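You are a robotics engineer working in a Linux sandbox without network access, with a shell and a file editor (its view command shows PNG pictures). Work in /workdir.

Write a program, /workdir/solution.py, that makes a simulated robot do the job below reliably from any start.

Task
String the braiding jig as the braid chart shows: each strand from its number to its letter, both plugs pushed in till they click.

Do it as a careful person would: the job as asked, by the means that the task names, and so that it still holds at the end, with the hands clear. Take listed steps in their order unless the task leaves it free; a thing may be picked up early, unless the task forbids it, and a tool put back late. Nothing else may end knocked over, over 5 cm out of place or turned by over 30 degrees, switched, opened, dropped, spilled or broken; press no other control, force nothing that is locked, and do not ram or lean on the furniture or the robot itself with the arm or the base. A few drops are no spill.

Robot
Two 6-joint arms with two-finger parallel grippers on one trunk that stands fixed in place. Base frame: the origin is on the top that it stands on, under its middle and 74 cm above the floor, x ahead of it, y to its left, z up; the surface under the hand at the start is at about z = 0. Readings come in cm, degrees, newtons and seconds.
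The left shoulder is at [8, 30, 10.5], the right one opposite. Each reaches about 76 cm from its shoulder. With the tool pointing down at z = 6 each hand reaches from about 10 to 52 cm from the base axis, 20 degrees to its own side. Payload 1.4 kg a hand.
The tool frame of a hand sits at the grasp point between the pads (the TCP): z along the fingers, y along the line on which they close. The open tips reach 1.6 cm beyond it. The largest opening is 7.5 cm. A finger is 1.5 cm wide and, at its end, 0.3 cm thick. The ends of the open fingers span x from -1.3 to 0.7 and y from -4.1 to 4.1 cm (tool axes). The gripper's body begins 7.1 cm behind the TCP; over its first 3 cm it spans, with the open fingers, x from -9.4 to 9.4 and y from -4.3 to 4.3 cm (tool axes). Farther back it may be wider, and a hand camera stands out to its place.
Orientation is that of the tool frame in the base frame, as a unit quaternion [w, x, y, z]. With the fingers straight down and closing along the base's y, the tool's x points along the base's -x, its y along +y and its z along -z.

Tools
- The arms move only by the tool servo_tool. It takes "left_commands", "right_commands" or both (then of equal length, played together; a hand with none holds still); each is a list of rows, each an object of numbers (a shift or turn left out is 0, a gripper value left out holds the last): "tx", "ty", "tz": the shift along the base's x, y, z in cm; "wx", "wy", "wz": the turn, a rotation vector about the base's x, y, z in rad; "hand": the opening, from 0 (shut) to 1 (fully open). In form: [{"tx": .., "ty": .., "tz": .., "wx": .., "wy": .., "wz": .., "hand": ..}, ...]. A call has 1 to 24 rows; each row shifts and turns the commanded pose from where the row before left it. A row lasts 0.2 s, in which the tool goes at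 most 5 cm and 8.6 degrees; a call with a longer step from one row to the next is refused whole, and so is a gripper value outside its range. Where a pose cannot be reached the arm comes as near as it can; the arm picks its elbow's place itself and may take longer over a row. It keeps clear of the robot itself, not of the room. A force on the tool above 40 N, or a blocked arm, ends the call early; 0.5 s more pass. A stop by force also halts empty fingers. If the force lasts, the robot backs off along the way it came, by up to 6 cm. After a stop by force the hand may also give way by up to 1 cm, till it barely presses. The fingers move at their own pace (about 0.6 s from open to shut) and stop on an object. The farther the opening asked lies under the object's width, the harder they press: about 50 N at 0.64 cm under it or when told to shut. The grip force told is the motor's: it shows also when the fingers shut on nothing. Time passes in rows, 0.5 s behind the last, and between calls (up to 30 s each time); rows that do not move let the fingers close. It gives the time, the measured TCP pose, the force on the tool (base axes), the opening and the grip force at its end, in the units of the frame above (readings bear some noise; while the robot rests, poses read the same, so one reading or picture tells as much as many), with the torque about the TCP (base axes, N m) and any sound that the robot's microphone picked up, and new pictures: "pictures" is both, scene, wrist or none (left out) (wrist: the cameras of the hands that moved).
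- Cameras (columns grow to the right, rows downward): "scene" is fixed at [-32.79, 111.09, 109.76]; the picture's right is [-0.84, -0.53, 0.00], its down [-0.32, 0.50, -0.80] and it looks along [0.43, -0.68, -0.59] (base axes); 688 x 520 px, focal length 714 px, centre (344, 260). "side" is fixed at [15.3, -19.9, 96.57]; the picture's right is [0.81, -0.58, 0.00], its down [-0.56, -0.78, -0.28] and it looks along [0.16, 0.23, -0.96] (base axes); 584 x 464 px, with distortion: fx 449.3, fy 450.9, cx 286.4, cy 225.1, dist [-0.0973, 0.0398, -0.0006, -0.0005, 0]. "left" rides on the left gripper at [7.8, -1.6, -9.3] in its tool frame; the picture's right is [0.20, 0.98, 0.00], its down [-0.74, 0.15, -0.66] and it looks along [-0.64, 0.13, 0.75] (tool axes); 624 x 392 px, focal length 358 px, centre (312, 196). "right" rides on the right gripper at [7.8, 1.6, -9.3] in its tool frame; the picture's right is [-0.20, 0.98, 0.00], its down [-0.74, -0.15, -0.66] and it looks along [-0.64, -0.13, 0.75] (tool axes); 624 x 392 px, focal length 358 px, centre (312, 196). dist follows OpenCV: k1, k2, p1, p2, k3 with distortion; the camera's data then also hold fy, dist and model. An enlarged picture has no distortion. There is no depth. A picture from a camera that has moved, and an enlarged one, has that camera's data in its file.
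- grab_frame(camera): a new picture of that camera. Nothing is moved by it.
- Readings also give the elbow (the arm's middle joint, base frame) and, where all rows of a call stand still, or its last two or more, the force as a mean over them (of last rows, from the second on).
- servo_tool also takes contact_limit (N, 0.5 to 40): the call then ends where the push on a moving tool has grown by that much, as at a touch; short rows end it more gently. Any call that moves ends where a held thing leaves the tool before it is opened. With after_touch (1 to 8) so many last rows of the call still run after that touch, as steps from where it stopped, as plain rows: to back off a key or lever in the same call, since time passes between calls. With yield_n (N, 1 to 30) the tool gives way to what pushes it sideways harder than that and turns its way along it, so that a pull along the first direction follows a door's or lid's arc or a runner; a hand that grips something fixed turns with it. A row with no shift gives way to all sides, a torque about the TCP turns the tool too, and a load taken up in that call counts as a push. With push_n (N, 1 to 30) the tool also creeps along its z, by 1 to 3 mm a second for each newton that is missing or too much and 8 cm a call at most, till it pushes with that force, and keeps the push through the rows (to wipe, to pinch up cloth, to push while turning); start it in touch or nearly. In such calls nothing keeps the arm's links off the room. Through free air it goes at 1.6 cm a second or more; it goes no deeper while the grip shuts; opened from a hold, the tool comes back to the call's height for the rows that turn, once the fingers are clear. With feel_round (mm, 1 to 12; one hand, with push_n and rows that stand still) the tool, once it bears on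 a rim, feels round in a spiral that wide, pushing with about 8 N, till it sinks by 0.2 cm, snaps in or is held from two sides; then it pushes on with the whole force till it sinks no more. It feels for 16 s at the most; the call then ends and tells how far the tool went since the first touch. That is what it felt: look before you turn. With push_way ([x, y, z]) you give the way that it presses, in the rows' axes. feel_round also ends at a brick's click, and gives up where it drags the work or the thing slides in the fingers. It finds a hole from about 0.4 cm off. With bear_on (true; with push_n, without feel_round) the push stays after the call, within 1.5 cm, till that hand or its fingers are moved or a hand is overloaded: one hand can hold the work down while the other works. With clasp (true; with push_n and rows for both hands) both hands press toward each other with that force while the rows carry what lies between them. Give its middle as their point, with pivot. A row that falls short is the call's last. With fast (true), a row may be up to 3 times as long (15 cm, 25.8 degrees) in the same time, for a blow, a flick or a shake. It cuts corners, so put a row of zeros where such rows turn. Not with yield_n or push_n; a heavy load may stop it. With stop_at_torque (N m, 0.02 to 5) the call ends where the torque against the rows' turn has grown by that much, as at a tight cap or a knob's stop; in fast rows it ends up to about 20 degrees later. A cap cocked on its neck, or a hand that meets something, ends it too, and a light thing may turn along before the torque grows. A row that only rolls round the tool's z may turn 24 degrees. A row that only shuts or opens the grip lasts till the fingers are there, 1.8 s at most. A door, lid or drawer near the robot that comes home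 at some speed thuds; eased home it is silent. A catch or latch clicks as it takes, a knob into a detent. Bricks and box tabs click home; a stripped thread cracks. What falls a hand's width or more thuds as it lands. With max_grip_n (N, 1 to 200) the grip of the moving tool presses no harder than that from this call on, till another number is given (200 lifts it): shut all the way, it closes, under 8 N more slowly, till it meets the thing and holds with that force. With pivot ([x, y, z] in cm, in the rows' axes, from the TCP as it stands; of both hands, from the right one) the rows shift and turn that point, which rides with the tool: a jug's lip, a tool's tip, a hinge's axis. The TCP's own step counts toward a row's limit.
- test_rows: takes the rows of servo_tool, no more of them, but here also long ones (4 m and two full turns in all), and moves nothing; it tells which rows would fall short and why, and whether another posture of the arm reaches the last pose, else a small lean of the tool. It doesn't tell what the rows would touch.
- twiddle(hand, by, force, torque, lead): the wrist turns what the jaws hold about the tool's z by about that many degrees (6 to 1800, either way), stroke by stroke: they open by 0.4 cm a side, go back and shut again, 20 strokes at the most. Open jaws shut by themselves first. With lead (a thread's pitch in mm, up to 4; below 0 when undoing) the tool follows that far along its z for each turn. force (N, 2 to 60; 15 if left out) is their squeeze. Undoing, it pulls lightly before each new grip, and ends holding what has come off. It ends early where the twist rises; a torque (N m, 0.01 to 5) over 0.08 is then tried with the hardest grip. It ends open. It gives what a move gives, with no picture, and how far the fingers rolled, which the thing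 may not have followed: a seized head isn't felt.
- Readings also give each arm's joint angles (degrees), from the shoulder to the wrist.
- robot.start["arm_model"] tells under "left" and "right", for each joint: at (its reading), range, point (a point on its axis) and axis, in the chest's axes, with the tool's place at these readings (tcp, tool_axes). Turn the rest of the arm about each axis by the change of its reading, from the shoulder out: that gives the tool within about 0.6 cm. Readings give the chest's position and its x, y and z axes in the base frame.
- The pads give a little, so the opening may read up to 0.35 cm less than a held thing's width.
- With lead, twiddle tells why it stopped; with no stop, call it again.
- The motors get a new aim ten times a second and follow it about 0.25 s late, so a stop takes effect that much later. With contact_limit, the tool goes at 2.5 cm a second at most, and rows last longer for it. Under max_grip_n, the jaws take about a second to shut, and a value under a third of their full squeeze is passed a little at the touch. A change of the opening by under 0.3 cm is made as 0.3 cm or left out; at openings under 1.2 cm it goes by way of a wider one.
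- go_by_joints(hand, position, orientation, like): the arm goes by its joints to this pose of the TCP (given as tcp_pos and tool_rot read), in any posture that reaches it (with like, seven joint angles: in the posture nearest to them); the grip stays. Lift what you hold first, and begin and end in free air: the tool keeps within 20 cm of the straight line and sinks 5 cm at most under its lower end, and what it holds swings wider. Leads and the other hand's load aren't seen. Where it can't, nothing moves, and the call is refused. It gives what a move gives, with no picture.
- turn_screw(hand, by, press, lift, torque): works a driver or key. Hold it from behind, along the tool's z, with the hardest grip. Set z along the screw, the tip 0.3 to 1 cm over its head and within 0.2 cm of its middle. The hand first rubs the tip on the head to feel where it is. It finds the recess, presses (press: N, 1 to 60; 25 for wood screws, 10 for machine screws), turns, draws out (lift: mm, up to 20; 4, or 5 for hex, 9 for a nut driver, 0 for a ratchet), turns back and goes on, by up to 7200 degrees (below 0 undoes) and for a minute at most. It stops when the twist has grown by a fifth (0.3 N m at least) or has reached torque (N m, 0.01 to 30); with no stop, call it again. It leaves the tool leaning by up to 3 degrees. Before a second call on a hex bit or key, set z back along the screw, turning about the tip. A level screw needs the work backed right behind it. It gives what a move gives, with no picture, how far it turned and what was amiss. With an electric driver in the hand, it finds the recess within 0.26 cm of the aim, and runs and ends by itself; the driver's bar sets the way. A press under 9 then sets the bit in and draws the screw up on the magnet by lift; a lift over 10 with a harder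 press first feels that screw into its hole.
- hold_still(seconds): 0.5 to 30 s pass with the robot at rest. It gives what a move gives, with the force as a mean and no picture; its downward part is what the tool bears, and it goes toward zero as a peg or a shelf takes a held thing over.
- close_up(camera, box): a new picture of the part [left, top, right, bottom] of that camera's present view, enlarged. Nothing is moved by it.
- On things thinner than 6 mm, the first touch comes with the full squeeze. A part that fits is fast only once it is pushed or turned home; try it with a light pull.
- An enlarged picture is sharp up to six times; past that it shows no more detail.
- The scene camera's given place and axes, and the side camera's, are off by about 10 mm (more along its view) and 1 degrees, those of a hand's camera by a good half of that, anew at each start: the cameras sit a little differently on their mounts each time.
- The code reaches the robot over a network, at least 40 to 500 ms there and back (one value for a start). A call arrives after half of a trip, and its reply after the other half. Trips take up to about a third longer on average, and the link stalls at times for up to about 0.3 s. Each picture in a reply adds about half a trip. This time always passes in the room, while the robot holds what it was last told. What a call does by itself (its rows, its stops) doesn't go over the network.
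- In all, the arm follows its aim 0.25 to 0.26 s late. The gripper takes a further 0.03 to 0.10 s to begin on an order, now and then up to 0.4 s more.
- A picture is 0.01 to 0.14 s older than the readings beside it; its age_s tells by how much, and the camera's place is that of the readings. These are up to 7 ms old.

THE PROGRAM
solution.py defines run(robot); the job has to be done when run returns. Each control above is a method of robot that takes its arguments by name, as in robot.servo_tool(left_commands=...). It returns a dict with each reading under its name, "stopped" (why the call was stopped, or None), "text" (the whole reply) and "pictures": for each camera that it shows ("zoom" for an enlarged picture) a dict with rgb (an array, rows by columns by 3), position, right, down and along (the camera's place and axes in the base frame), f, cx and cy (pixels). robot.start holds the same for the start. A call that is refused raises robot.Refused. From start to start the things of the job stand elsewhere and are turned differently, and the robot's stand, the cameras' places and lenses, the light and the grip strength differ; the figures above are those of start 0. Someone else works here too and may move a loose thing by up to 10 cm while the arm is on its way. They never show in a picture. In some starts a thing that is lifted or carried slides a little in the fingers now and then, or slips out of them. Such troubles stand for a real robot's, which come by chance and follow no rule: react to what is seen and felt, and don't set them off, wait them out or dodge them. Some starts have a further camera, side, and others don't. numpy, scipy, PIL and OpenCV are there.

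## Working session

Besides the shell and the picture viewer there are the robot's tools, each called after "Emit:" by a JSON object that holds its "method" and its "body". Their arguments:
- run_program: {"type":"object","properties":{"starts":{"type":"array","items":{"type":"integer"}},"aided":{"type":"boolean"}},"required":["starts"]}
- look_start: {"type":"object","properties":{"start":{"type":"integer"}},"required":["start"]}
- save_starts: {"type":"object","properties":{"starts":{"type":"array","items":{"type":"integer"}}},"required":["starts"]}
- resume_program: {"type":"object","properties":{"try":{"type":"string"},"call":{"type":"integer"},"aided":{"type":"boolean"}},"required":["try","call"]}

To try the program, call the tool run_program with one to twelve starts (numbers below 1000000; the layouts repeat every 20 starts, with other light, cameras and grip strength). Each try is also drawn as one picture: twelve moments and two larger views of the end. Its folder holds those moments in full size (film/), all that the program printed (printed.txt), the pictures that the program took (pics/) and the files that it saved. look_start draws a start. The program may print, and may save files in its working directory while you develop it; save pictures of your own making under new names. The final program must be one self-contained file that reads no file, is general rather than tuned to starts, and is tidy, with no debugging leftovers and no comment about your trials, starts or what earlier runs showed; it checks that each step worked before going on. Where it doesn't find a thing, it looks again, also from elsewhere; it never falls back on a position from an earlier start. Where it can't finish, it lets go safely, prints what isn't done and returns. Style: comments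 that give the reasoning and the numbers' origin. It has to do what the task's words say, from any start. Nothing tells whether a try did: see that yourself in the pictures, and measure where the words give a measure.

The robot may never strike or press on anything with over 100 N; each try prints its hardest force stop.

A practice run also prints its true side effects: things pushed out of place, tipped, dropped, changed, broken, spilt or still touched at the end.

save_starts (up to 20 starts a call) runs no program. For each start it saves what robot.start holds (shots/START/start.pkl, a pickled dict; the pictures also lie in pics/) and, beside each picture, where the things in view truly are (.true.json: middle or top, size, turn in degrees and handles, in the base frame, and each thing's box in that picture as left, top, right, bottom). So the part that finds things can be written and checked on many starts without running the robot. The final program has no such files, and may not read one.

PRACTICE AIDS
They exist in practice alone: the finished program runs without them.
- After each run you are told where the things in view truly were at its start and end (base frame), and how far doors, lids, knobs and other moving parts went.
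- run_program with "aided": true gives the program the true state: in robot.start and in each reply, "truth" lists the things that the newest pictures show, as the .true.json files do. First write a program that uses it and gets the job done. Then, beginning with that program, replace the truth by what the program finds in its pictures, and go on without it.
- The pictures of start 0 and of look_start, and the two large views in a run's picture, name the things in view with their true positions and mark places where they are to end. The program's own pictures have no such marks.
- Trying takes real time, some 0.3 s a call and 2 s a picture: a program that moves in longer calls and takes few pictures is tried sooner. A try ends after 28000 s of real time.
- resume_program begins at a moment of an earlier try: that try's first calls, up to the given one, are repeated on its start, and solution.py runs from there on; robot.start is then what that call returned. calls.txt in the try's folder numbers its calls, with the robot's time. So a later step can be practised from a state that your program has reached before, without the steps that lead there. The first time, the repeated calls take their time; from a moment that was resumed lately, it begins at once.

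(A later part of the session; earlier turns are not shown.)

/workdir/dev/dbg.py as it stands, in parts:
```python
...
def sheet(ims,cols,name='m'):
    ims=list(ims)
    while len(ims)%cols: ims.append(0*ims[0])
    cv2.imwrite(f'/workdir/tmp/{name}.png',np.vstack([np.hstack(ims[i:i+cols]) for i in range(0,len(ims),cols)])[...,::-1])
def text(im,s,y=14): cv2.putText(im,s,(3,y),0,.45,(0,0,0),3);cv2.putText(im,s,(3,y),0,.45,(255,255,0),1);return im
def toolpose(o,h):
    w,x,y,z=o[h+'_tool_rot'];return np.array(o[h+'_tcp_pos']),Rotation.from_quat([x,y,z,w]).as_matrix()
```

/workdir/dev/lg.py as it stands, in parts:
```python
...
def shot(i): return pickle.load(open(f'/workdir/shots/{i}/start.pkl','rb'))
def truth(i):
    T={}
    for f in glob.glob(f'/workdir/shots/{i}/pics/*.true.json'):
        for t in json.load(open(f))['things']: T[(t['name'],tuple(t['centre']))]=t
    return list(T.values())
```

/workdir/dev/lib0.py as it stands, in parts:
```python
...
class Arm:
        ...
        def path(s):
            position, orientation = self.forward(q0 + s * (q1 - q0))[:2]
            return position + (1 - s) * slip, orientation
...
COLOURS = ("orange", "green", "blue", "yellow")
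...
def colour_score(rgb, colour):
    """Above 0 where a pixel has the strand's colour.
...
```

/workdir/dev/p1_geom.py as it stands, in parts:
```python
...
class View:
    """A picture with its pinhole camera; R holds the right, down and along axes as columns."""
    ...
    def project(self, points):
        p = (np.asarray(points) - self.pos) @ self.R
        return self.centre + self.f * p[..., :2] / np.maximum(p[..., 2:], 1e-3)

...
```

```bash
cd /workdir; cat dev/p3_vision.py dev/x_bot.py dev/lg.py dev/dbg.py dev/mklib.sh dev/mont.py
```

```text
# ---------------------------------------------------------------- colours and plugs

COLOURS = ("orange", "green", "blue", "yellow")

# A plug's coloured body as rings (place along the axis from its front face, radius), cm.
PLUG_RINGS = np.array([(0.0, 0.54), (-0.11, 0.65), (-2.6, 0.65), (-3.3, 0.27)])
PLUG_RADIUS = 0.65
PIN_LENGTH = 0.9


def colour_score(rgb, colour):
    """Above 0 where a pixel has the strand's colour.

    Log ratios of the channels do not change with brightness or shadow. All wood here lies within
    red/green 0.1..0.6 and green/blue 0.2..0.9; each strand lies well outside, in its own direction.
    """
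    smooth = cv2.GaussianBlur(rgb.astype(np.float32), (0, 0), 0.7)
    log = np.log(smooth + 6)   # the 6 keeps the grain in near-black pixels from looking coloured
    rg, gb = log[..., 0] - log[..., 1], log[..., 1] - log[..., 2]
    score = {"orange": lambda: np.minimum(rg - 0.75, gb - 0.2),
             "green": lambda: np.minimum(-rg - 0.1, gb - 0.25),
             "blue": lambda: np.minimum(-gb - 0.12, 0.1 - rg),
             "yellow": lambda: np.minimum(gb - 1.5 * rg - 0.55, 3 * (rg - 0.05))}[colour]()
    return np.minimum(score, (smooth.max(-1) - 20) / 20)


class Plug:
    """A plug's pose: the middle of its front face and the way its pin points."""

    def __init__(self, face, axis):
        self.face, self.axis = np.asarray(face, float), unit(np.asarray(axis, float))

    def at(self, along):
        return self.face + along * self.axis

    def moved(self, R, t):
        return Plug(R @ self.face + t, R @ self.axis)

    def outline_points(self):
        u = unit(np.cross(self.axis, [0.3, 0.4, 0.87]))
        angles = np.linspace(0, 2 * np.pi, 72, endpoint=False)[:, None]
        circle = np.cos(angles) * u + np.sin(angles) * np.cross(self.axis, u)
        return np.concatenate([self.at(s) + r * circle for s, r in PLUG_RINGS])


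def colour_edge(view, colour, plug):
    """Points on the edge of the colour patch at the plug, to a fraction of a pixel."""
    score = colour_score(view.rgb, colour)
    labels = cv2.connectedComponents((score > 0).astype(np.uint8))[1]
    body = np.zeros(labels.shape, np.uint8)
    cv2.fillConvexPoly(body, cv2.convexHull(view.project(plug.outline_points()).astype(np.int32)), 1)
    counts = np.bincount(labels[body > 0], minlength=2)[1:]
    if counts.max() < 20:
        return None
    contours = cv2.findContours((labels == 1 + counts.argmax()).astype(np.uint8),
                                cv2.RETR_EXTERNAL, cv2.CHAIN_APPROX_NONE)[0]
    edge = ndimage.gaussian_filter1d(max(contours, key=len)[:, 0].astype(float), 2, axis=0, mode="wrap")
    tangent = np.roll(edge, -2, 0) - np.roll(edge, 2, 0)
    normal = tangent[:, ::-1] * [-1, 1] / np.maximum(np.linalg.norm(tangent, axis=1, keepdims=True), 1e-6)
    # The threshold sits at a different point of the blur for each background; the true edge is
    # where the pixel is half plug and half background.
    steps = np.linspace(-4, 4, 17)
    grid = (edge[:, None] + steps[:, None] * normal[:, None]).astype(np.float32)
    profile = cv2.remap(view.rgb.astype(np.float32), grid[..., 0], grid[..., 1], cv2.INTER_LINEAR)
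    inner, outer = profile[:, :3].mean(1), profile[:, -3:].mean(1)
    change = inner - outer
    share = np.einsum("nsc,nc->ns", profile - outer[:, None], change) / ((change ** 2).sum(1, keepdims=True) + 1)
    edge = edge + normal * (np.clip(share, 0, 1).sum(1) * 0.5 - 4.25)[:, None]
    keep = np.all((edge > 5) & (edge < np.array(labels.shape[::-1]) - 6), 1)
    return edge[keep], normal[keep]


def fit_plug(view, colour, guess, loose=1.0, slant=0.3):
    """Fit the plug's silhouette. Its known size gives the distance, so this needs no table plane.

    loose (cm) and slant (rad) tell how far the guess may be off. Returns the plug and the share
    of its outline that was found.
    """
    found = colour_edge(view, colour, guess)
    if found is None or len(found[0]) < 30:
        return guess, 0.0
    stride = max(1, len(found[0]) // 300)
    edge, normal = found[0][::stride], found[1][::stride]
    angles = np.linspace(0, 2 * np.pi, 180, endpoint=False)
    ways = np.array([np.cos(angles), np.sin(angles)])
    u = unit(np.cross(guess.axis, [0.3, 0.4, 0.87]))
    v = np.cross(guess.axis, u)
    cm = np.linalg.norm(guess.face - view.pos) / view.f   # size of a pixel

    def plug_of(x):
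        axis = unit(guess.axis + x[3] * u + x[4] * v)
        return Plug(guess.at(-1.3) + x[:3] + 1.3 * axis, axis)

    def gaps(x):
        """Signed distance (cm) of each edge point from the convex silhouette, and its side's normal."""
        hull = cv2.convexHull(view.project(plug_of(x).outline_points()).astype(np.float32), returnPoints=False)
        corners = view.project(plug_of(x).outline_points())[hull[:, 0]]
        sides = np.roll(corners, -1, 0) - corners
        out = sides[:, ::-1] * [1, -1] / np.maximum(np.linalg.norm(sides, axis=1, keepdims=True), 1e-9)
        distance = edge @ out.T - (corners * out).sum(1)
        return distance.max(1) * cm, out[distance.argmax(1)], np.linalg.norm(sides, axis=1).sum()

    # From coarse to fine: the cord, the pin and the fingers spoil parts of the edge, and drop out.
    x = np.zeros(5)
    for band in (0.5, 0.25, 0.12, 0.06, 0.03, 0.03):
        gap, out, _ = gaps(x)
        use = (np.abs(gap) < band) & ((out * normal).sum(1) > 0.8)
        if use.sum() < 15:
            return guess, 0.0
        x = least_squares(lambda x: np.r_[gaps(x)[0][use] / (0.5 * band), x[:3] / loose, x[3:] / slant],
                          x, loss="soft_l1", diff_step=None, max_nfev=12).x
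    gap, out, length = gaps(x)
    DEBUG.update(edge=edge, use=use, gap=gap)
    return plug_of(x), (np.abs(gap) < 0.03).sum() * stride / (0.9 * length)

DEBUG = {}

# ---------------------------------------------------------------- the jig

# A rail's frame: origin amid its four sockets on the inner face, x towards 1 or A, z up, y as the
# base's. The figures (cm) were triangulated from close views of the rails.
SOCKET_X = np.array([6.0, 2.0, -2.0, -6.0])
RAIL_TOP = 1.51          # over the sockets
ARROW_Y = 0.72           # an arrow mark's centroid, from the inner face
GLYPHS = {1: [(-0.09, 1.30), (-0.03, 1.32), (0.0, 1.25), (-0.01, 1.23)],     # centroids of 1..4 and
          -1: [(-0.04, 1.26), (0.02, 1.22), (0.02, 1.17), (0.03, 1.22)]}     # A..D, from their arrows
SOCKET_Z = 3.2           # over the table


class Rail:
    """Pose of the number rail (side 1) or the letter rail (side -1)."""

    def __init__(self, side, origin, R=np.eye(3)):
        self.side, self.origin, self.R = side, np.asarray(origin, float), R

    def socket(self, k):
        return self.origin + SOCKET_X[k] * self.R[:, 0]

    @property
    def inward(self):
        """The way a plug is pushed."""
        return self.side * self.R[:, 1]

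    def marks(self):
        """The four arrows, then the four glyphs, in the rail's frame."""
        glyphs = np.array(GLYPHS[self.side])
        x = np.r_[SOCKET_X, SOCKET_X + glyphs[:, 0]]
        y = self.side * (ARROW_Y + np.r_[np.zeros(4), glyphs[:, 1]])
        return np.column_stack([x, y, np.full(8, RAIL_TOP)])


def dark_marks(view, rail, slack):
    """Small dark spots on the rail's top plane: centroids (rail frame) and areas (cm2)."""
    res = 20   # pixels a cm
    x, y = np.meshgrid(np.arange(-9 - slack, 9 + slack, 1 / res),
                       rail.side * 1.5 + np.arange(-3 - slack, 3 + slack, 1 / res), indexing="ij")
    grid = np.stack([x, y, np.full_like(x, RAIL_TOP)], -1)
    world = grid @ rail.R.T + rail.origin
    grey = cv2.GaussianBlur(view.sample(view.rgb, world)[..., :2].astype(np.float32).sum(-1), (0, 0), 0.7) + 2
    # Closing over 0.95 cm wipes out the print and leaves the wood with its shadows.
    dark = 1 - grey / cv2.morphologyEx(grey, cv2.MORPH_CLOSE, cv2.getStructuringElement(cv2.MORPH_ELLIPSE, (19, 19)))
    inside = view.sees(world, 2)
    count, labels, stats, _ = cv2.connectedComponentsWithStats((dark > 0.4).astype(np.uint8))
    centres, areas = [], []
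    for i in range(1, count):
        left, top, w, h, size = stats[i]
        box = np.s_[top - 4:top + h + 4, left - 4:left + w + 4]
        if size < 15 or max(w, h) > 3 * res or min(left, top) < 4 or not inside[box].all():
            continue
        spot = labels[box] == i
        depth = np.percentile(dark[box][spot], 80)
        weight = np.clip(2 * dark[box] / depth - 0.5, 0, 1) * ndimage.binary_dilation(spot, iterations=2)
        if depth > 0.5:
            centres.append(np.tensordot(weight, grid[box]) / weight.sum())
            areas.append(weight.sum() / res ** 2)
    return np.array(centres).reshape(-1, 3), np.array(areas)


def find_rail(view, guess, slack):
    """The rail's pose from its marks, or None; the guess may be off by slack (cm).

    The marks repeat every 4 cm, so with a slack over half of that all four arrows must show.
    """
    centres, areas = dark_marks(view, guess, slack)
    seen = centres[:, 0] + 1j * centres[:, 1]
    marks = guess.marks()
    model = marks[:, 0] + 1j * marks[:, 1]
    is_arrow, is_glyph = (areas > 0.1) & (areas < 0.42), (areas > 0.5) & (areas < 1.7)
    wrong_kind = ~np.vstack([np.tile(is_arrow, (4, 1)), np.tile(is_glyph, (4, 1))])
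    best = None
    for i, j in itertools.permutations(np.flatnonzero(is_arrow), 2):
        for a, b in itertools.combinations(range(4), 2):
            zoom = (seen[i] - seen[j]) / (model[a] - model[b])
            shift = (seen[i] + seen[j] - model[a] - model[b]) / 2
            if not (0.75 < abs(zoom) < 1.3 and abs(np.angle(zoom)) < 0.3 and abs(shift.real) < slack):
                continue
            distance = np.abs((seen[i] + zoom * (model - model[a]))[:, None] - seen) + 9 * wrong_kind
            hit = distance.min(1) < 0.35
            score = hit.sum() - distance.min(1)[hit].sum() / 2
            enough = hit.sum() >= 4 if slack <= 2 else hit[:4].all() and hit.sum() >= 7
            if enough and hit[4:].any() and (best is None or score > best[0]):
                best = score, marks[hit], centres[distance.argmin(1)[hit]]
    if best is None:
        return None
    points, pixels = best[1], view.project(best[2] @ guess.R.T + guess.origin)

    def rail_of(x):
        return Rail(guess.side, guess.origin + x[:3], rot(x[3:]) @ guess.R)

    def misses(x):
        rail = rail_of(x)
        return view.project(points @ rail.R.T + rail.origin) - pixels

    # Clean marks fit to about 0.1 px; one that a finger or a cord cuts into is dropped.
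    while True:
        x = least_squares(lambda x: np.r_[misses(x).ravel() / 0.1, x[:3] / 3, x[3:] / 0.05], np.zeros(6), method="lm").x
        miss = np.linalg.norm(misses(x), axis=1)
        if miss.max() < 0.4:
            DEBUG.update(marks=len(points), miss=miss.max())
            return rail_of(x)
        if len(points) <= 5:
            return None
        points, pixels = np.delete(points, miss.argmax(), 0), np.delete(pixels, miss.argmax(), 0)

import pickle,time
np.set_printoptions(precision=2,suppress=True,linewidth=170)
class Bot:
    def __init__(s,robot):
        s.robot=robot; s.log=[('start','start',{},robot.start)]
        s.L,s.R=Arm(robot.start if 'arm_model' in robot.start else MODEL(robot.start),'left'),Arm(robot.start if 'arm_model' in robot.start else MODEL(robot.start),'right')
    def call(s,name,tag='',**k):
        o=getattr(s.robot,name)(**k); s.L.read(o); s.R.read(o); s.log.append((tag,name,k,o))
        ex=[l for l in o['text'].split('\n') if not l.startswith(('left_','right_','chest','clock','left joints','right joints')) and name!='close_up' and l!='taken']
        if ex: print('   >>',tag,ex)
        return o
    def move(s,paths,tag='',step=3.0,hand=None,**kw):
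        n=max(rows_needed(p,step) for p in paths.values())
        rows={a:rows_along(p,n) for a,p in paths.items()}
        if hand is not None:
            for a in rows: rows[a][0]['hand']=hand
        pics=kw.pop('pictures',None)
        for i in range(0,n,24):
            o=s.call('servo_tool',tag,**{a.name+'_commands':r[i:i+24] for a,r in rows.items()},**kw,**({'pictures':pics} if pics and i+24>=n else {}))
            if o['stopped']: break
        return o
    def save(s): pickle.dump(s.log,open('log.pkl','wb'))
import pickle,glob,json
import numpy as np
np.set_printoptions(precision=2,suppress=True,linewidth=170)
def load(run,start=None):
    d=sorted(glob.glob(f'/workdir/runs/{run:03d}_start{start if start is not None else "*"}'))[0]
    return pickle.load(open(d+'/log.pkl','rb'))
def shot(i): return pickle.load(open(f'/workdir/shots/{i}/start.pkl','rb'))
def truth(i):
    T={}
    for f in glob.glob(f'/workdir/shots/{i}/pics/*.true.json'):
        for t in json.load(open(f))['things']: T[(t['name'],tuple(t['centre']))]=t
    return list(T.values())
from lg import *
from lib0 import *
import lib0
def draw_plug(v,plug,crop=None,size=400):
    c=v.project(plug.outline_points()); lo,hi=c.min(0),c.max(0); m=(lo+hi)/2; h=(hi-lo).max()*.75 if crop is None else crop
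    k=size/(2*h); A=np.array([[k,0,size/2-k*m[0]],[0,k,size/2-k*m[1]]])
    im=cv2.warpAffine(v.rgb,A,(size,size),flags=cv2.INTER_CUBIC)
    T=lambda p:(p*k+A[:,2])
    cv2.polylines(im,[cv2.convexHull((T(c)*16).astype(np.int32))],True,(255,255,255),1,cv2.LINE_AA,4)
    cv2.circle(im,tuple(T(v.project(plug.at(PIN_LENGTH))).astype(int).tolist()),3,(255,0,255),-1)
    D=lib0.DEBUG
    if 'edge' in D:
        for p,u in zip(T(D['edge']),D['use']): cv2.circle(im,tuple(p.astype(int).tolist()),1,(0,255,255) if u else (0,0,0),-1)
    return im
def sheet(ims,cols,name='m'):
    ims=list(ims)
    while len(ims)%cols: ims.append(0*ims[0])
    cv2.imwrite(f'/workdir/tmp/{name}.png',np.vstack([np.hstack(ims[i:i+cols]) for i in range(0,len(ims),cols)])[...,::-1])
def text(im,s,y=14): cv2.putText(im,s,(3,y),0,.45,(0,0,0),3);cv2.putText(im,s,(3,y),0,.45,(255,255,0),1);return im
def toolpose(o,h):
    w,x,y,z=o[h+'_tool_rot'];return np.array(o[h+'_tcp_pos']),Rotation.from_quat([x,y,z,w]).as_matrix()
cd /workdir/dev; cat p1_geom.py p2_arm.py p3_vision.py > lib0.py
import sys
from PIL import Image, ImageDraw
def mont(files,out,cols=2,scale=1.0):
    ims=[Image.open(f).convert('RGB') for f in files]
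    w=int(max(i.width for i in ims)*scale);h=int(max(i.height for i in ims)*scale)
    M=Image.new('RGB',(w*cols,h*((len(ims)+cols-1)//cols)))
    for k,(f,i) in enumerate(zip(files,ims)):
        i=i.resize((int(i.width*scale),int(i.height*scale)),Image.LANCZOS)
        ImageDraw.Draw(i).text((3,3),f.split('/')[-1][:-4],fill=(255,255,0)); M.paste(i,((k%cols)*w,(k//cols)*h))
    M.save(out)
if __name__=='__main__':
    import glob
    d=glob.glob(f'/workdir/runs/{sys.argv[1]}*')[0]
    fs=[]
    for a in sys.argv[4:]:
        fs+=sorted(glob.glob(f'{d}/pics/{a}*.png')) if a[0].isdigit() else sorted(glob.glob(f'{d}/{a}'))
    mont(fs,'/workdir/tmp/m.png',int(sys.argv[2]),float(sys.argv[3]))
```

```bash
cd /workdir; cat dev/e2.py dev/e4.py; cat runs/003_start11/calls.txt; ls runs/003_start11/pics | head -80; python3 -c "
import sys; sys.path.insert(0,'dev')
from lg import *
for t in truth(11): print(t)
"
```

```text
def rows_to(b,h,p,R):
    p0,R0=b.cmd[h]; return [dict(zip(('tx','ty','tz','wx','wy','wz'),map(float,np.r_[np.array(p)-p0,Rot.from_matrix(R@R0.T).as_rotvec()])))]
def plugs(o,c): return [t for t in o['truth'] if t['name']==c+' cord plug']
def touch(b,h,d=3.0,lim=5):
    o=b.call('servo_tool','touch',**{h+'_commands':[{'tz':-d/12}]*12},contact_limit=lim)
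    print('touch',o['stopped'],o[h+'_tcp_pos'],o[h+'_ft_force'],o['clock']); 
    print([l for l in o['text'].split('\n') if ':' not in l or 'stop' in l])
    b.cmd[h]=(np.r_[b.cmd[h][0][:2],b.pose(h)[0][2]],b.cmd[h][1])
def side(b,box=[60,100,460,420]): return b.call('close_up','side',camera='side',box=box)
def run(robot):
    b=Bot(robot)
    for x,y in [(19.4,27.1),(16,26),(14,30),(16,30),(18,30),(15,37),(13,22)]:
        for pitch in (0,-15,-30):
            o=robot.test_rows(left_commands=rows_to(b,'left',[x,y,2.0],toolR(0,pitch,0)))
            print(x,y,pitch,o['text'][:230].replace('\n',' '))
    t=min(plugs(robot.start,'orange'),key=lambda t:t['centre'][0]); az=t['yaw']+90
    c=np.array(t['centre']); u=np.array([np.cos(np.radians(az)),np.sin(np.radians(az)),0])
    R=toolR(az,0,0); g=c+0.1*u
    b.move('hover',left=(g+[0,0,5],R,0.45),kw=dict(pictures='wrist'))
    b.move('down',left=(g+[0,0,2],R,0.45),kw=dict(pictures='wrist'))
    touch(b,'left')
    p=b.cmd['left'][0]
    b.move('up',left=(p+[0,0,0.1],R),kw=dict(pictures='wrist'))
    b.move('shut',left=(p+[0,0,0.1],R,0.0),kw=dict(pictures='wrist'))
    b.call('close_up','cu',camera='left',box=[220,60,420,186])
    b.move('lift',left=(p+[4,0,12],R),kw=dict(pictures='wrist'));side(b)
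    b.call('close_up','cu',camera='left',box=[220,60,420,186])
    b.move('lift2',step=1.5,left=([18,14,27],toolR(25,-20,-45)),kw=dict(pictures='wrist'));o=side(b,[0,0,584,464]);print(plugs(o,'orange'))
    b.move('over',step=1.0,left=([16,-3,27],toolR(25,-20,-50)));o=side(b,[0,0,584,464]);print(plugs(o,'orange'))
    b.call('hold_still','',seconds=1);o=side(b,[0,0,584,464]);print(plugs(o,'orange'))
    b.move('lay1',step=1.0,left=([17,4,18],toolR(-20,0,-25)));o=side(b,[0,0,584,464]);print(plugs(o,'orange'))
    b.move('lay2',step=1.0,left=([20,16,8],toolR(-90,0,0)),kw=dict(pictures='wrist'));o=side(b,[0,0,584,464]);print(plugs(o,'orange'))
    b.save()
def run(robot):
    b=Bot(robot)
    def one(a,tag,pose,**k):
        return b.move({a:a.swing(*a.mirrored(*pose))},tag,**k)
    def zoom(a,pts,tag,half):
        v=View(b.call('grab_frame',tag+'0',camera=a.name)['pictures'][a.name]); c=v.project(pts)
        b.call('close_up',tag,camera=a.name,box=[int(c[0]-half),int(c[1]-half*.628),int(c[0]+half),int(c[1]+half*.628)])
    for a in (b.L,b.R):
        for pose in [(33,12,13,-90,-10,15),(33,9,10,-90,0,15),(35,8,12,-100,-10,25),(31,8,12,-75,-10,5),(33,12,12,-90,15,10),(30,9,14,-60,-10,10)]:
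            one(a,'own',pose,hand=0.2,pictures='wrist')
        for pose in [(33,3,9,-90,0,10),(33,0,8,-90,5,10),(31,0,12,-90,-10,12)]:
            one(a,'opp',pose,hand=1.0,pictures='wrist')
            zoom(a,[33,-a.side*11,4],'oppz',130)
        zoom(a,[33,-a.side*11,4],'oppzz',55)
        one(a,'park',(28,26,14,-45,10,0))
    b.move({a:a.swing(*a.mirrored(26,16,12,-90,10,10)) for a in (b.L,b.R)},'ready',hand=0.16)
    def test(l,r):
        rows={}
        for a,pose in ((b.L,l),(b.R,r)):
            p,R=a.mirrored(*pose); rows[a.name+'_commands']=[row(p-a.p,rotvec(R@a.R.T))]
        o=robot.test_rows(**rows); d=np.linalg.norm(b.L.mirrored(*l)[0]-b.R.mirrored(*r)[0])
        print(l,r,'d %.1f'%d,'m %.0f %.0f'%(b.L.solve(*b.L.mirrored(*l))[1],b.R.solve(*b.R.mirrored(*r))[1]),o['text'][:150].replace('\n',' ').replace('would fall short: row 1 (row 1:',''))
    for y in (12,11,10,9,8):
        test((18,y,1.7,-90,0,0),(18,y,1.7,-90,0,0))
    for y in (11,10,9,8,7):
        test((38,y,5,-90,0,15),(38,y,5,-90,0,15))
    for y in (10,8,6,4):
        test((38,y,5,-90,0,15),(38,y,9,-90,25,15))
    for y in (10,8,6,4):
        test((38,6,5,-90,0,15),(29,y,9,-90,25,15))
    for y in (10,8,6,4):
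        test((28,6,5,-90,0,15),(28,y,9,-90,25,15))
    for y in (10,8,6):
        test((28,6,5,-90,0,15),(28,y,9,-90,40,15))
    b.save()
1 0.2 s test_rows
2 0.4 s test_rows
3 0.6 s test_rows
4 0.8 s test_rows
5 1.0 s test_rows
6 1.2 s test_rows
7 1.5 s test_rows
8 1.8 s test_rows
9 1.9 s test_rows
10 2.2 s test_rows
11 2.4 s test_rows
12 2.6 s test_rows
13 2.8 s test_rows
14 3.1 s test_rows
15 3.3 s test_rows
16 3.5 s test_rows
17 3.7 s test_rows
18 4.0 s test_rows
19 4.2 s test_rows
20 4.4 s test_rows
21 4.6 s test_rows
22 7.6 s servo_tool
23 8.6 s servo_tool
24 10.9 s servo_tool
25 11.8 s servo_tool
26 13.0 s servo_tool
27 13.3 s close_up
28 15.1 s servo_tool
29 15.4 s close_up
30 15.7 s close_up
31 18.3 s servo_tool
32 18.7 s close_up
33 23.1 s servo_tool
34 23.3 s close_up
35 25.1 s hold_still
36 25.4 s close_up
37 28.6 s servo_tool
38 28.8 s close_up
39 32.8 s servo_tool
40 33.1 s close_up
000_left.json
000_left.png
000_right.json
000_right.png
000_scene.json
000_scene.png
000_side.json
000_side.png
022_left.json
022_left.png
024_left.json
024_left.png
026_left.json
026_left.png
027_left.json
027_left.png
029_zoom.json
029_zoom.png
030_left.json
030_left.png
031_zoom.json
031_zoom.png
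032_zoom.json
032_zoom.png
033_left.json
033_left.png
035_zoom.json
035_zoom.png
037_zoom.json
037_zoom.png
040_zoom.json
040_zoom.png
042_zoom.json
042_zoom.png
043_left.json
043_left.png
045_zoom.json
045_zoom.png
{'name': 'orange strand', 'centre': [23.5, 19.0, 0.4], 'corners': [[13.0, 17.5, 0.6], [13.0, 17.5, 0.6], [34.1, 19.4, 0.6], [34.1, 19.4, 0.6]], 'top_z': 0.6}
{'name': 'orange cord plug', 'centre': [11.0, 17.3, 0.7], 'size': [1.3, 1.3, 4.2], 'yaw': -85.0, 'tilt': 90, 'foot_top_z': [0.0, 1.3]}
{'name': 'orange cord plug', 'centre': [36.0, 19.6, 0.7], 'size': [1.3, 1.3, 4.2], 'yaw': -85.0, 'tilt': 90, 'foot_top_z': [0.0, 1.3]}
{'name': 'green strand', 'centre': [20.3, -13.1, 0.4], 'corners': [[9.9, -10.7, 0.6], [30.8, -14.4, 0.6], [30.8, -14.4, 0.6], [9.9, -10.7, 0.6]], 'top_z': 0.6}
{'name': 'green cord plug', 'centre': [8.0, -10.3, 0.7], 'size': [1.3, 1.3, 4.2], 'yaw': -100.0, 'tilt': 90, 'foot_top_z': [0.0, 1.3]}
{'name': 'green cord plug', 'centre': [32.8, -14.7, 0.7], 'size': [1.3, 1.3, 4.2], 'yaw': -100.0, 'tilt': 90, 'foot_top_z': [0.0, 1.3]}
{'name': 'blue strand', 'centre': [31.9, 27.5, 0.4], 'corners': [[21.3, 27.1, 0.6], [21.3, 27.1, 0.6], [42.5, 26.7, 0.6], [42.5, 26.7, 0.6]], 'top_z': 0.6, 'box': [262, 0, 301, 98]}
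{'name': 'blue cord plug', 'centre': [19.4, 27.1, 0.7], 'size': [1.3, 1.3, 4.2], 'yaw': -91.0, 'tilt': 90, 'foot_top_z': [0.0, 1.3]}
{'name': 'blue cord plug', 'centre': [44.5, 26.7, 0.7], 'size': [1.3, 1.3, 4.2], 'yaw': -91.0, 'tilt': 90, 'foot_top_z': [0.0, 1.3], 'box': [248, 94, 274, 150]}
{'name': 'yellow strand', 'centre': [30.8, -19.5, 0.4], 'corners': [[20.3, -21.0, 0.6], [20.3, -21.0, 0.6], [41.1, -16.9, 0.6], [41.1, -16.9, 0.6]], 'top_z': 0.6}
{'name': 'yellow cord plug', 'centre': [18.3, -21.4, 0.7], 'size': [1.3, 1.3, 4.2], 'yaw': -79.0, 'tilt': 90, 'foot_top_z': [0.0, 1.3]}
{'name': 'yellow cord plug', 'centre': [43.0, -16.6, 0.7], 'size': [1.3, 1.3, 4.2], 'yaw': -79.0, 'tilt': 90, 'foot_top_z': [0.0, 1.3]}
{'name': 'round bead', 'centre': [32.5, 43.5, 0.9], 'size': [2.1, 2.1, 1.8], 'yaw': -73.0, 'tilt': 0, 'foot_top_z': [0.0, 1.8], 'box': [590, 0, 624, 27]}
{'name': 'hex bead', 'centre': [39.5, 50.5, 0.8], 'size': [2.0, 2.3, 1.5], 'yaw': -39.0, 'tilt': 0, 'foot_top_z': [0.0, 1.5], 'box': [597, 127, 624, 163]}
{'name': 'braid chart', 'centre': [58.8, 2.2, 13.3], 'size': [42.0, 19.3, 26.5], 'yaw': -89.0, 'tilt': 0, 'foot_top_z': [0.0, 26.5], 'box': [0, 118, 202, 392]}
{'name': 'bead leaflet', 'centre': [58.9, 61.5, 13.3], 'size': [42.0, 19.3, 26.5], 'yaw': -90.0, 'tilt': 0, 'foot_top_z': [0.0, 26.5], 'box': [346, 218, 624, 392]}
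```

View /workdir/start0/pics/000_scene.png

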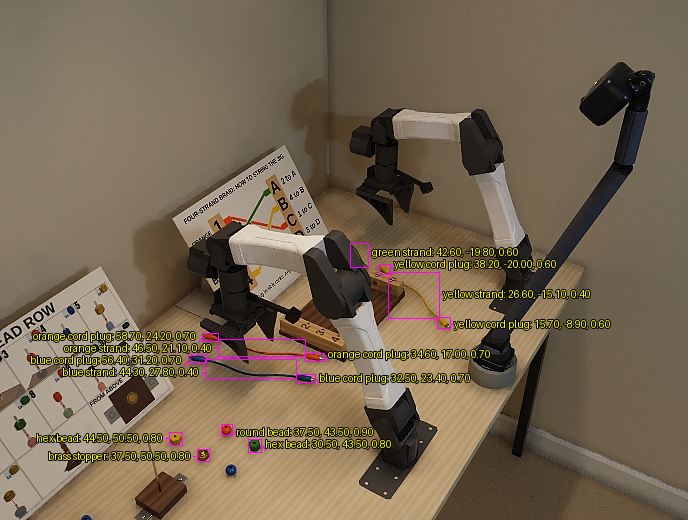

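```bash
cd /workdir/dev; python3 mont.py 003 2 1.0 024_left 026_left 027_left 029_zoom 030_left 031_zoom
```

```text
(no output)
```

View /workdir/tmp/m.png

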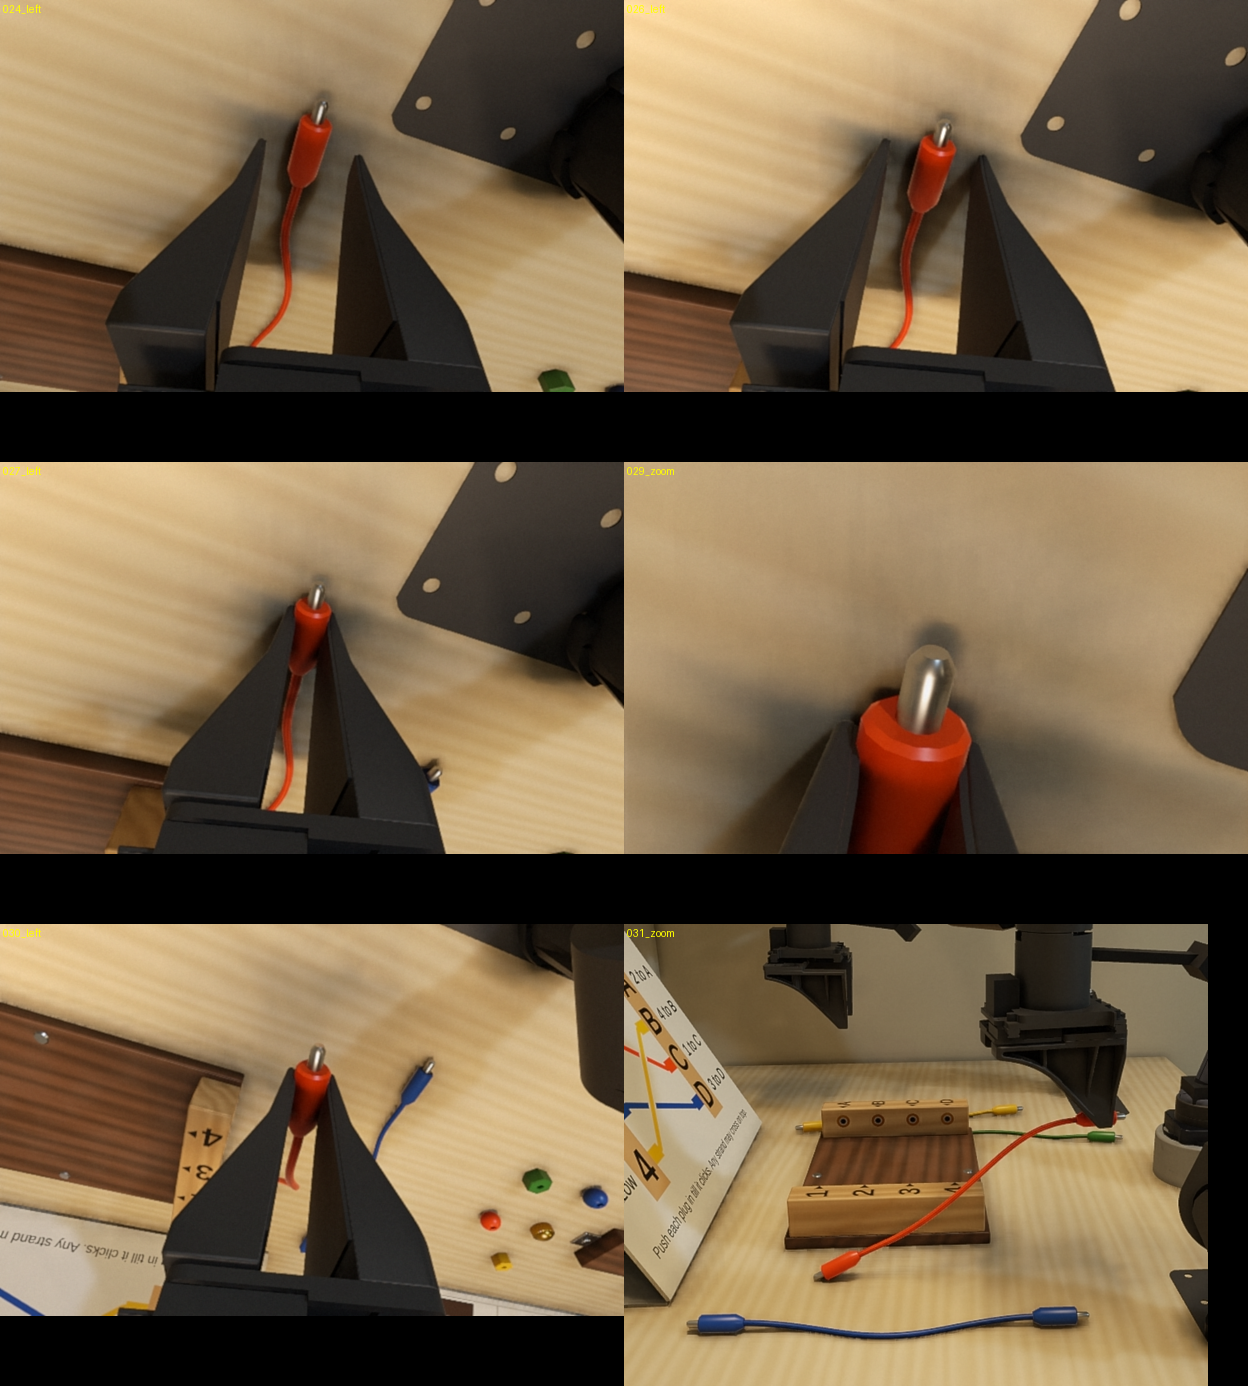

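```bash
cd /workdir/dev; sh mklib.sh; cat > t_tips.py <<'E'
from dbg import *
ims=[]
for i in range(0,20,2):
  s=shot(i)
  for h in ('left','right'):
    v=View(s['pictures'][h]); p,R=toolpose(s,h); w=s[h+'_gripper_width']
    tips=np.array([[0,y*w/2,1.6] for y in (-1,1)])@R.T+p
    im=v.rgb.copy()
    for c in v.project(tips): cv2.circle(im,tuple(c.astype(int).tolist()),3,(255,0,255),1)
    ims.append(text(cv2.resize(im[90:260,150:490],None,fx=1,fy=1),f'{i} {h} {v.f:.0f}'))
sheet(ims,4)
E
python3 t_tips.py
```

```text
(no output)
```

View /workdir/tmp/m.png

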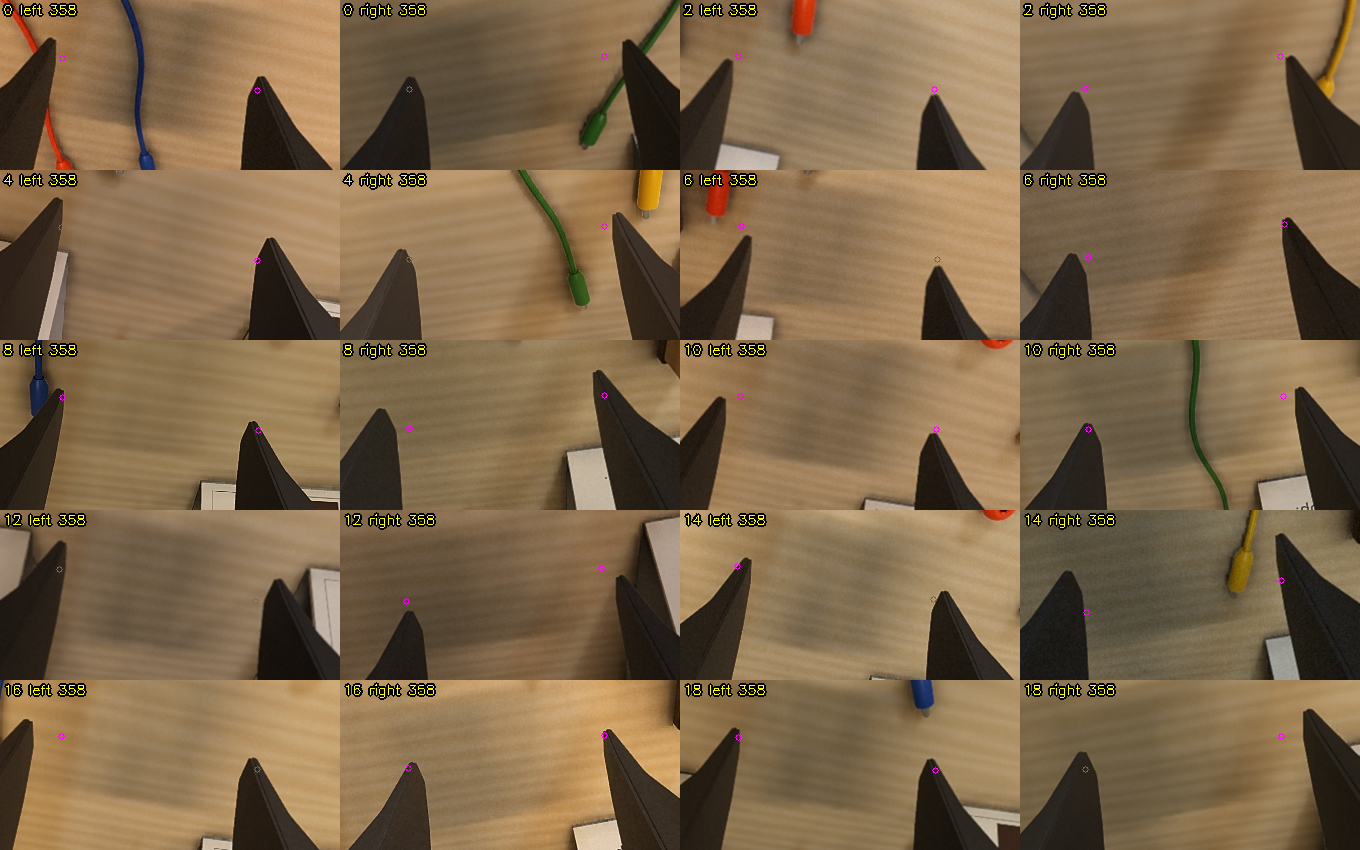

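```bash
cd /workdir/dev; cat > t_tips.py <<'E'
from dbg import *
def tips_px(red,guess):
    red=cv2.GaussianBlur(red.astype(np.float32),(0,0),0.8)
    out=[]
    for (u,v),(ub,vb) in guess:
        u,v=int(u),int(v)
        win=red[v-70:v+90,u-70:u+70]
        dark,light=np.percentile(win,4),np.percentile(win[:60],50)
        m=(win<(dark+light)/2).astype(np.uint8)
        n,lab,st,_=cv2.connectedComponentsWithStats(m,connectivity=4)
        k=1+np.bincount(lab[-20:].ravel(),minlength=n)[1:].argmax()
        ys,xs=np.nonzero(lab==k); top=ys<=ys.min()+5
        out.append((xs[top].mean()+u-70,ys[top].mean()+v-70-3))
    return np.array(out)
ims=[];D=[]
for i in range(0,20):
  s=shot(i)
  for h in ('left','right'):
    v=View(s['pictures'][h]); p,R=toolpose(s,h); w=s[h+'_gripper_width']
    T=np.array([[0,y*(w/2+.15),1.6] for y in (-1,1)])
    g=v.project(T@R.T+p)
    red=v.rgb[...,0].copy()
    for c in COLOURS: red[cv2.dilate((colour_score(v.rgb,c)>0).astype(np.uint8),np.ones((3,3)))>0]=200
    px=tips_px(red,[(a,a) for a in g])
    f=lambda x:(v.project((T+x)@R.T+p)-px).ravel()
    r=least_squares(f,np.zeros(3)); D.append(r.x*[1,1 if h=='left' else -1,1]); print(i,h,w,r.x,np.abs(r.fun).max().round(2),R.T@(v.pos-p))
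    im=v.rgb.copy()
    for c in px: cv2.circle(im,tuple(c.round().astype(int).tolist()),2,(255,0,255),1)
    if i%2: ims.append(text(cv2.resize(im[90:260,150:490],None,fx=1,fy=1),f'{i} {h}'))
D=np.array(D);print(D.mean(0),np.median(D,0),D.std(0))
sheet(ims,4)
E
python3 t_tips.py
```

```text
0 left 7.49 [ 0.74 -0.31 -0.01] 0.84 [ 7.81 -1.68 -9.29]
0 right 7.49 [ 1.44  0.95 -1.15] 2.3 [ 7.8   1.55 -9.35]
1 left 7.52 [ 0.86 -0.47 -0.86] 0.44 [ 7.67 -1.61 -9.29]
1 right 7.52 [ 0.79 -0.52  0.11] 1.02 [ 7.7   1.54 -9.37]
2 left 7.49 [-0.04 -0.21 -0.26] 0.57 [ 7.73 -1.55 -9.3 ]
2 right 7.49 [ 2.01  1.04 -2.31] 11.0 [ 7.74  1.69 -9.32]
3 left 7.5 [ 0.7  -1.06  0.62] 0.03 [ 7.79 -1.67 -9.28]
3 right 7.5 [ 0.95 -0.32  0.11] 0.98 [ 7.84  1.6  -9.33]
4 left 7.5 [ 1.12 -0.07  0.06] 0.87 [ 7.74 -1.66 -9.29]
4 right 7.5 [ 0.78  0.2  -0.4 ] 0.32 [ 7.79  1.53 -9.37]
5 left 7.5 [ 0.93  0.09 -0.43] 0.63 [ 7.71 -1.63 -9.33]
5 right 7.5 [0.4  0.2  1.28] 0.13 [ 7.74  1.55 -9.29]
6 left 7.5 [-0.76  0.25  0.55] 0.56 [ 7.7  -1.64 -9.27]
6 right 7.5 [ 0.64 -0.14 -0.49] 1.14 [ 7.7   1.54 -9.37]
7 left 7.5 [ 0.1  -0.35  0.64] 0.84 [ 7.75 -1.58 -9.32]
7 right 7.5 [0.06 0.02 0.54] 0.53 [ 7.73  1.67 -9.33]
8 left 7.5 [ 0.97 -0.62  0.18] 15.73 [ 7.73 -1.7  -9.31]
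8 right 7.5 [ 1.28 -0.41 -0.25] 0.51 [ 7.77  1.55 -9.35]
9 left 7.52 [ 2.09 -0.4  -0.71] 0.8 [ 7.83 -1.56 -9.3 ]
9 right 7.52 [ 0.13 -0.08  0.2 ] 1.04 [ 7.81  1.66 -9.34]
10 left 7.5 [ 0.19 -0.47 -0.5 ] 0.27 [ 7.75 -1.67 -9.31]
10 right 7.5 [ 0.5   0.36 -0.3 ] 0.27 [ 7.81  1.54 -9.33]
11 left 7.5 [ 0.45 -0.12  0.47] 0.42 [ 7.76 -1.57 -9.3 ]
11 right 7.5 [0.36 0.39 0.94] 0.02 [ 7.74  1.69 -9.33]
12 left 7.5 [ 2.86 -0.16 -2.2 ] 5.41 [ 7.86 -1.61 -9.29]
12 right 7.5 [ 1.62  0.99 -1.36] 25.52 [ 7.84  1.66 -9.35]
13 left 7.49 [ 1.26  0.17 -0.53] 0.63 [ 7.74 -1.67 -9.33]
13 right 7.49 [0.59 0.22 0.4 ] 0.11 [ 7.8   1.58 -9.34]
14 left 7.49 [0.14 0.34 0.48] 0.59 [ 7.78 -1.49 -9.31]
14 right 7.49 [ 1.66 -0.03  0.45] 0.84 [ 8.15  1.73 -9.02]
15 left 7.5 [ 0.55 -0.34 -0.51] 0.57 [ 7.79 -1.65 -9.29]
15 right 7.5 [ 0.85 -0.36 -1.08] 0.77 [ 7.84  1.6  -9.32]
16 left 7.49 [ 0.94 -0.87 -0.71] 0.05 [ 7.72 -1.67 -9.3 ]
16 right 7.49 [-0.16  0.12  0.59] 0.35 [ 7.7   1.57 -9.35]
17 left 7.5 [ 0.31 -0.15 -0.45] 0.39 [ 7.71 -1.59 -9.27]
17 right 7.5 [ 2.41  1.01 -1.5 ] 25.16 [ 7.69  1.59 -9.34]
18 left 7.49 [-0.09 -0.17  0.74] 1.29 [ 7.75 -1.58 -9.26]
18 right 7.49 [ 1.29  0.63 -0.65] 1.27 [ 7.73  1.68 -9.33]
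19 left 7.5 [ 0.57  0.01 -0.36] 0.81 [ 7.69 -1.6  -9.3 ]
19 right 7.5 [ 0.96  0.14 -0.07] 1.23 [ 7.67  1.55 -9.35]
[ 0.81 -0.23 -0.22] [ 0.76 -0.19 -0.26] [0.72 0.42 0.79]
```

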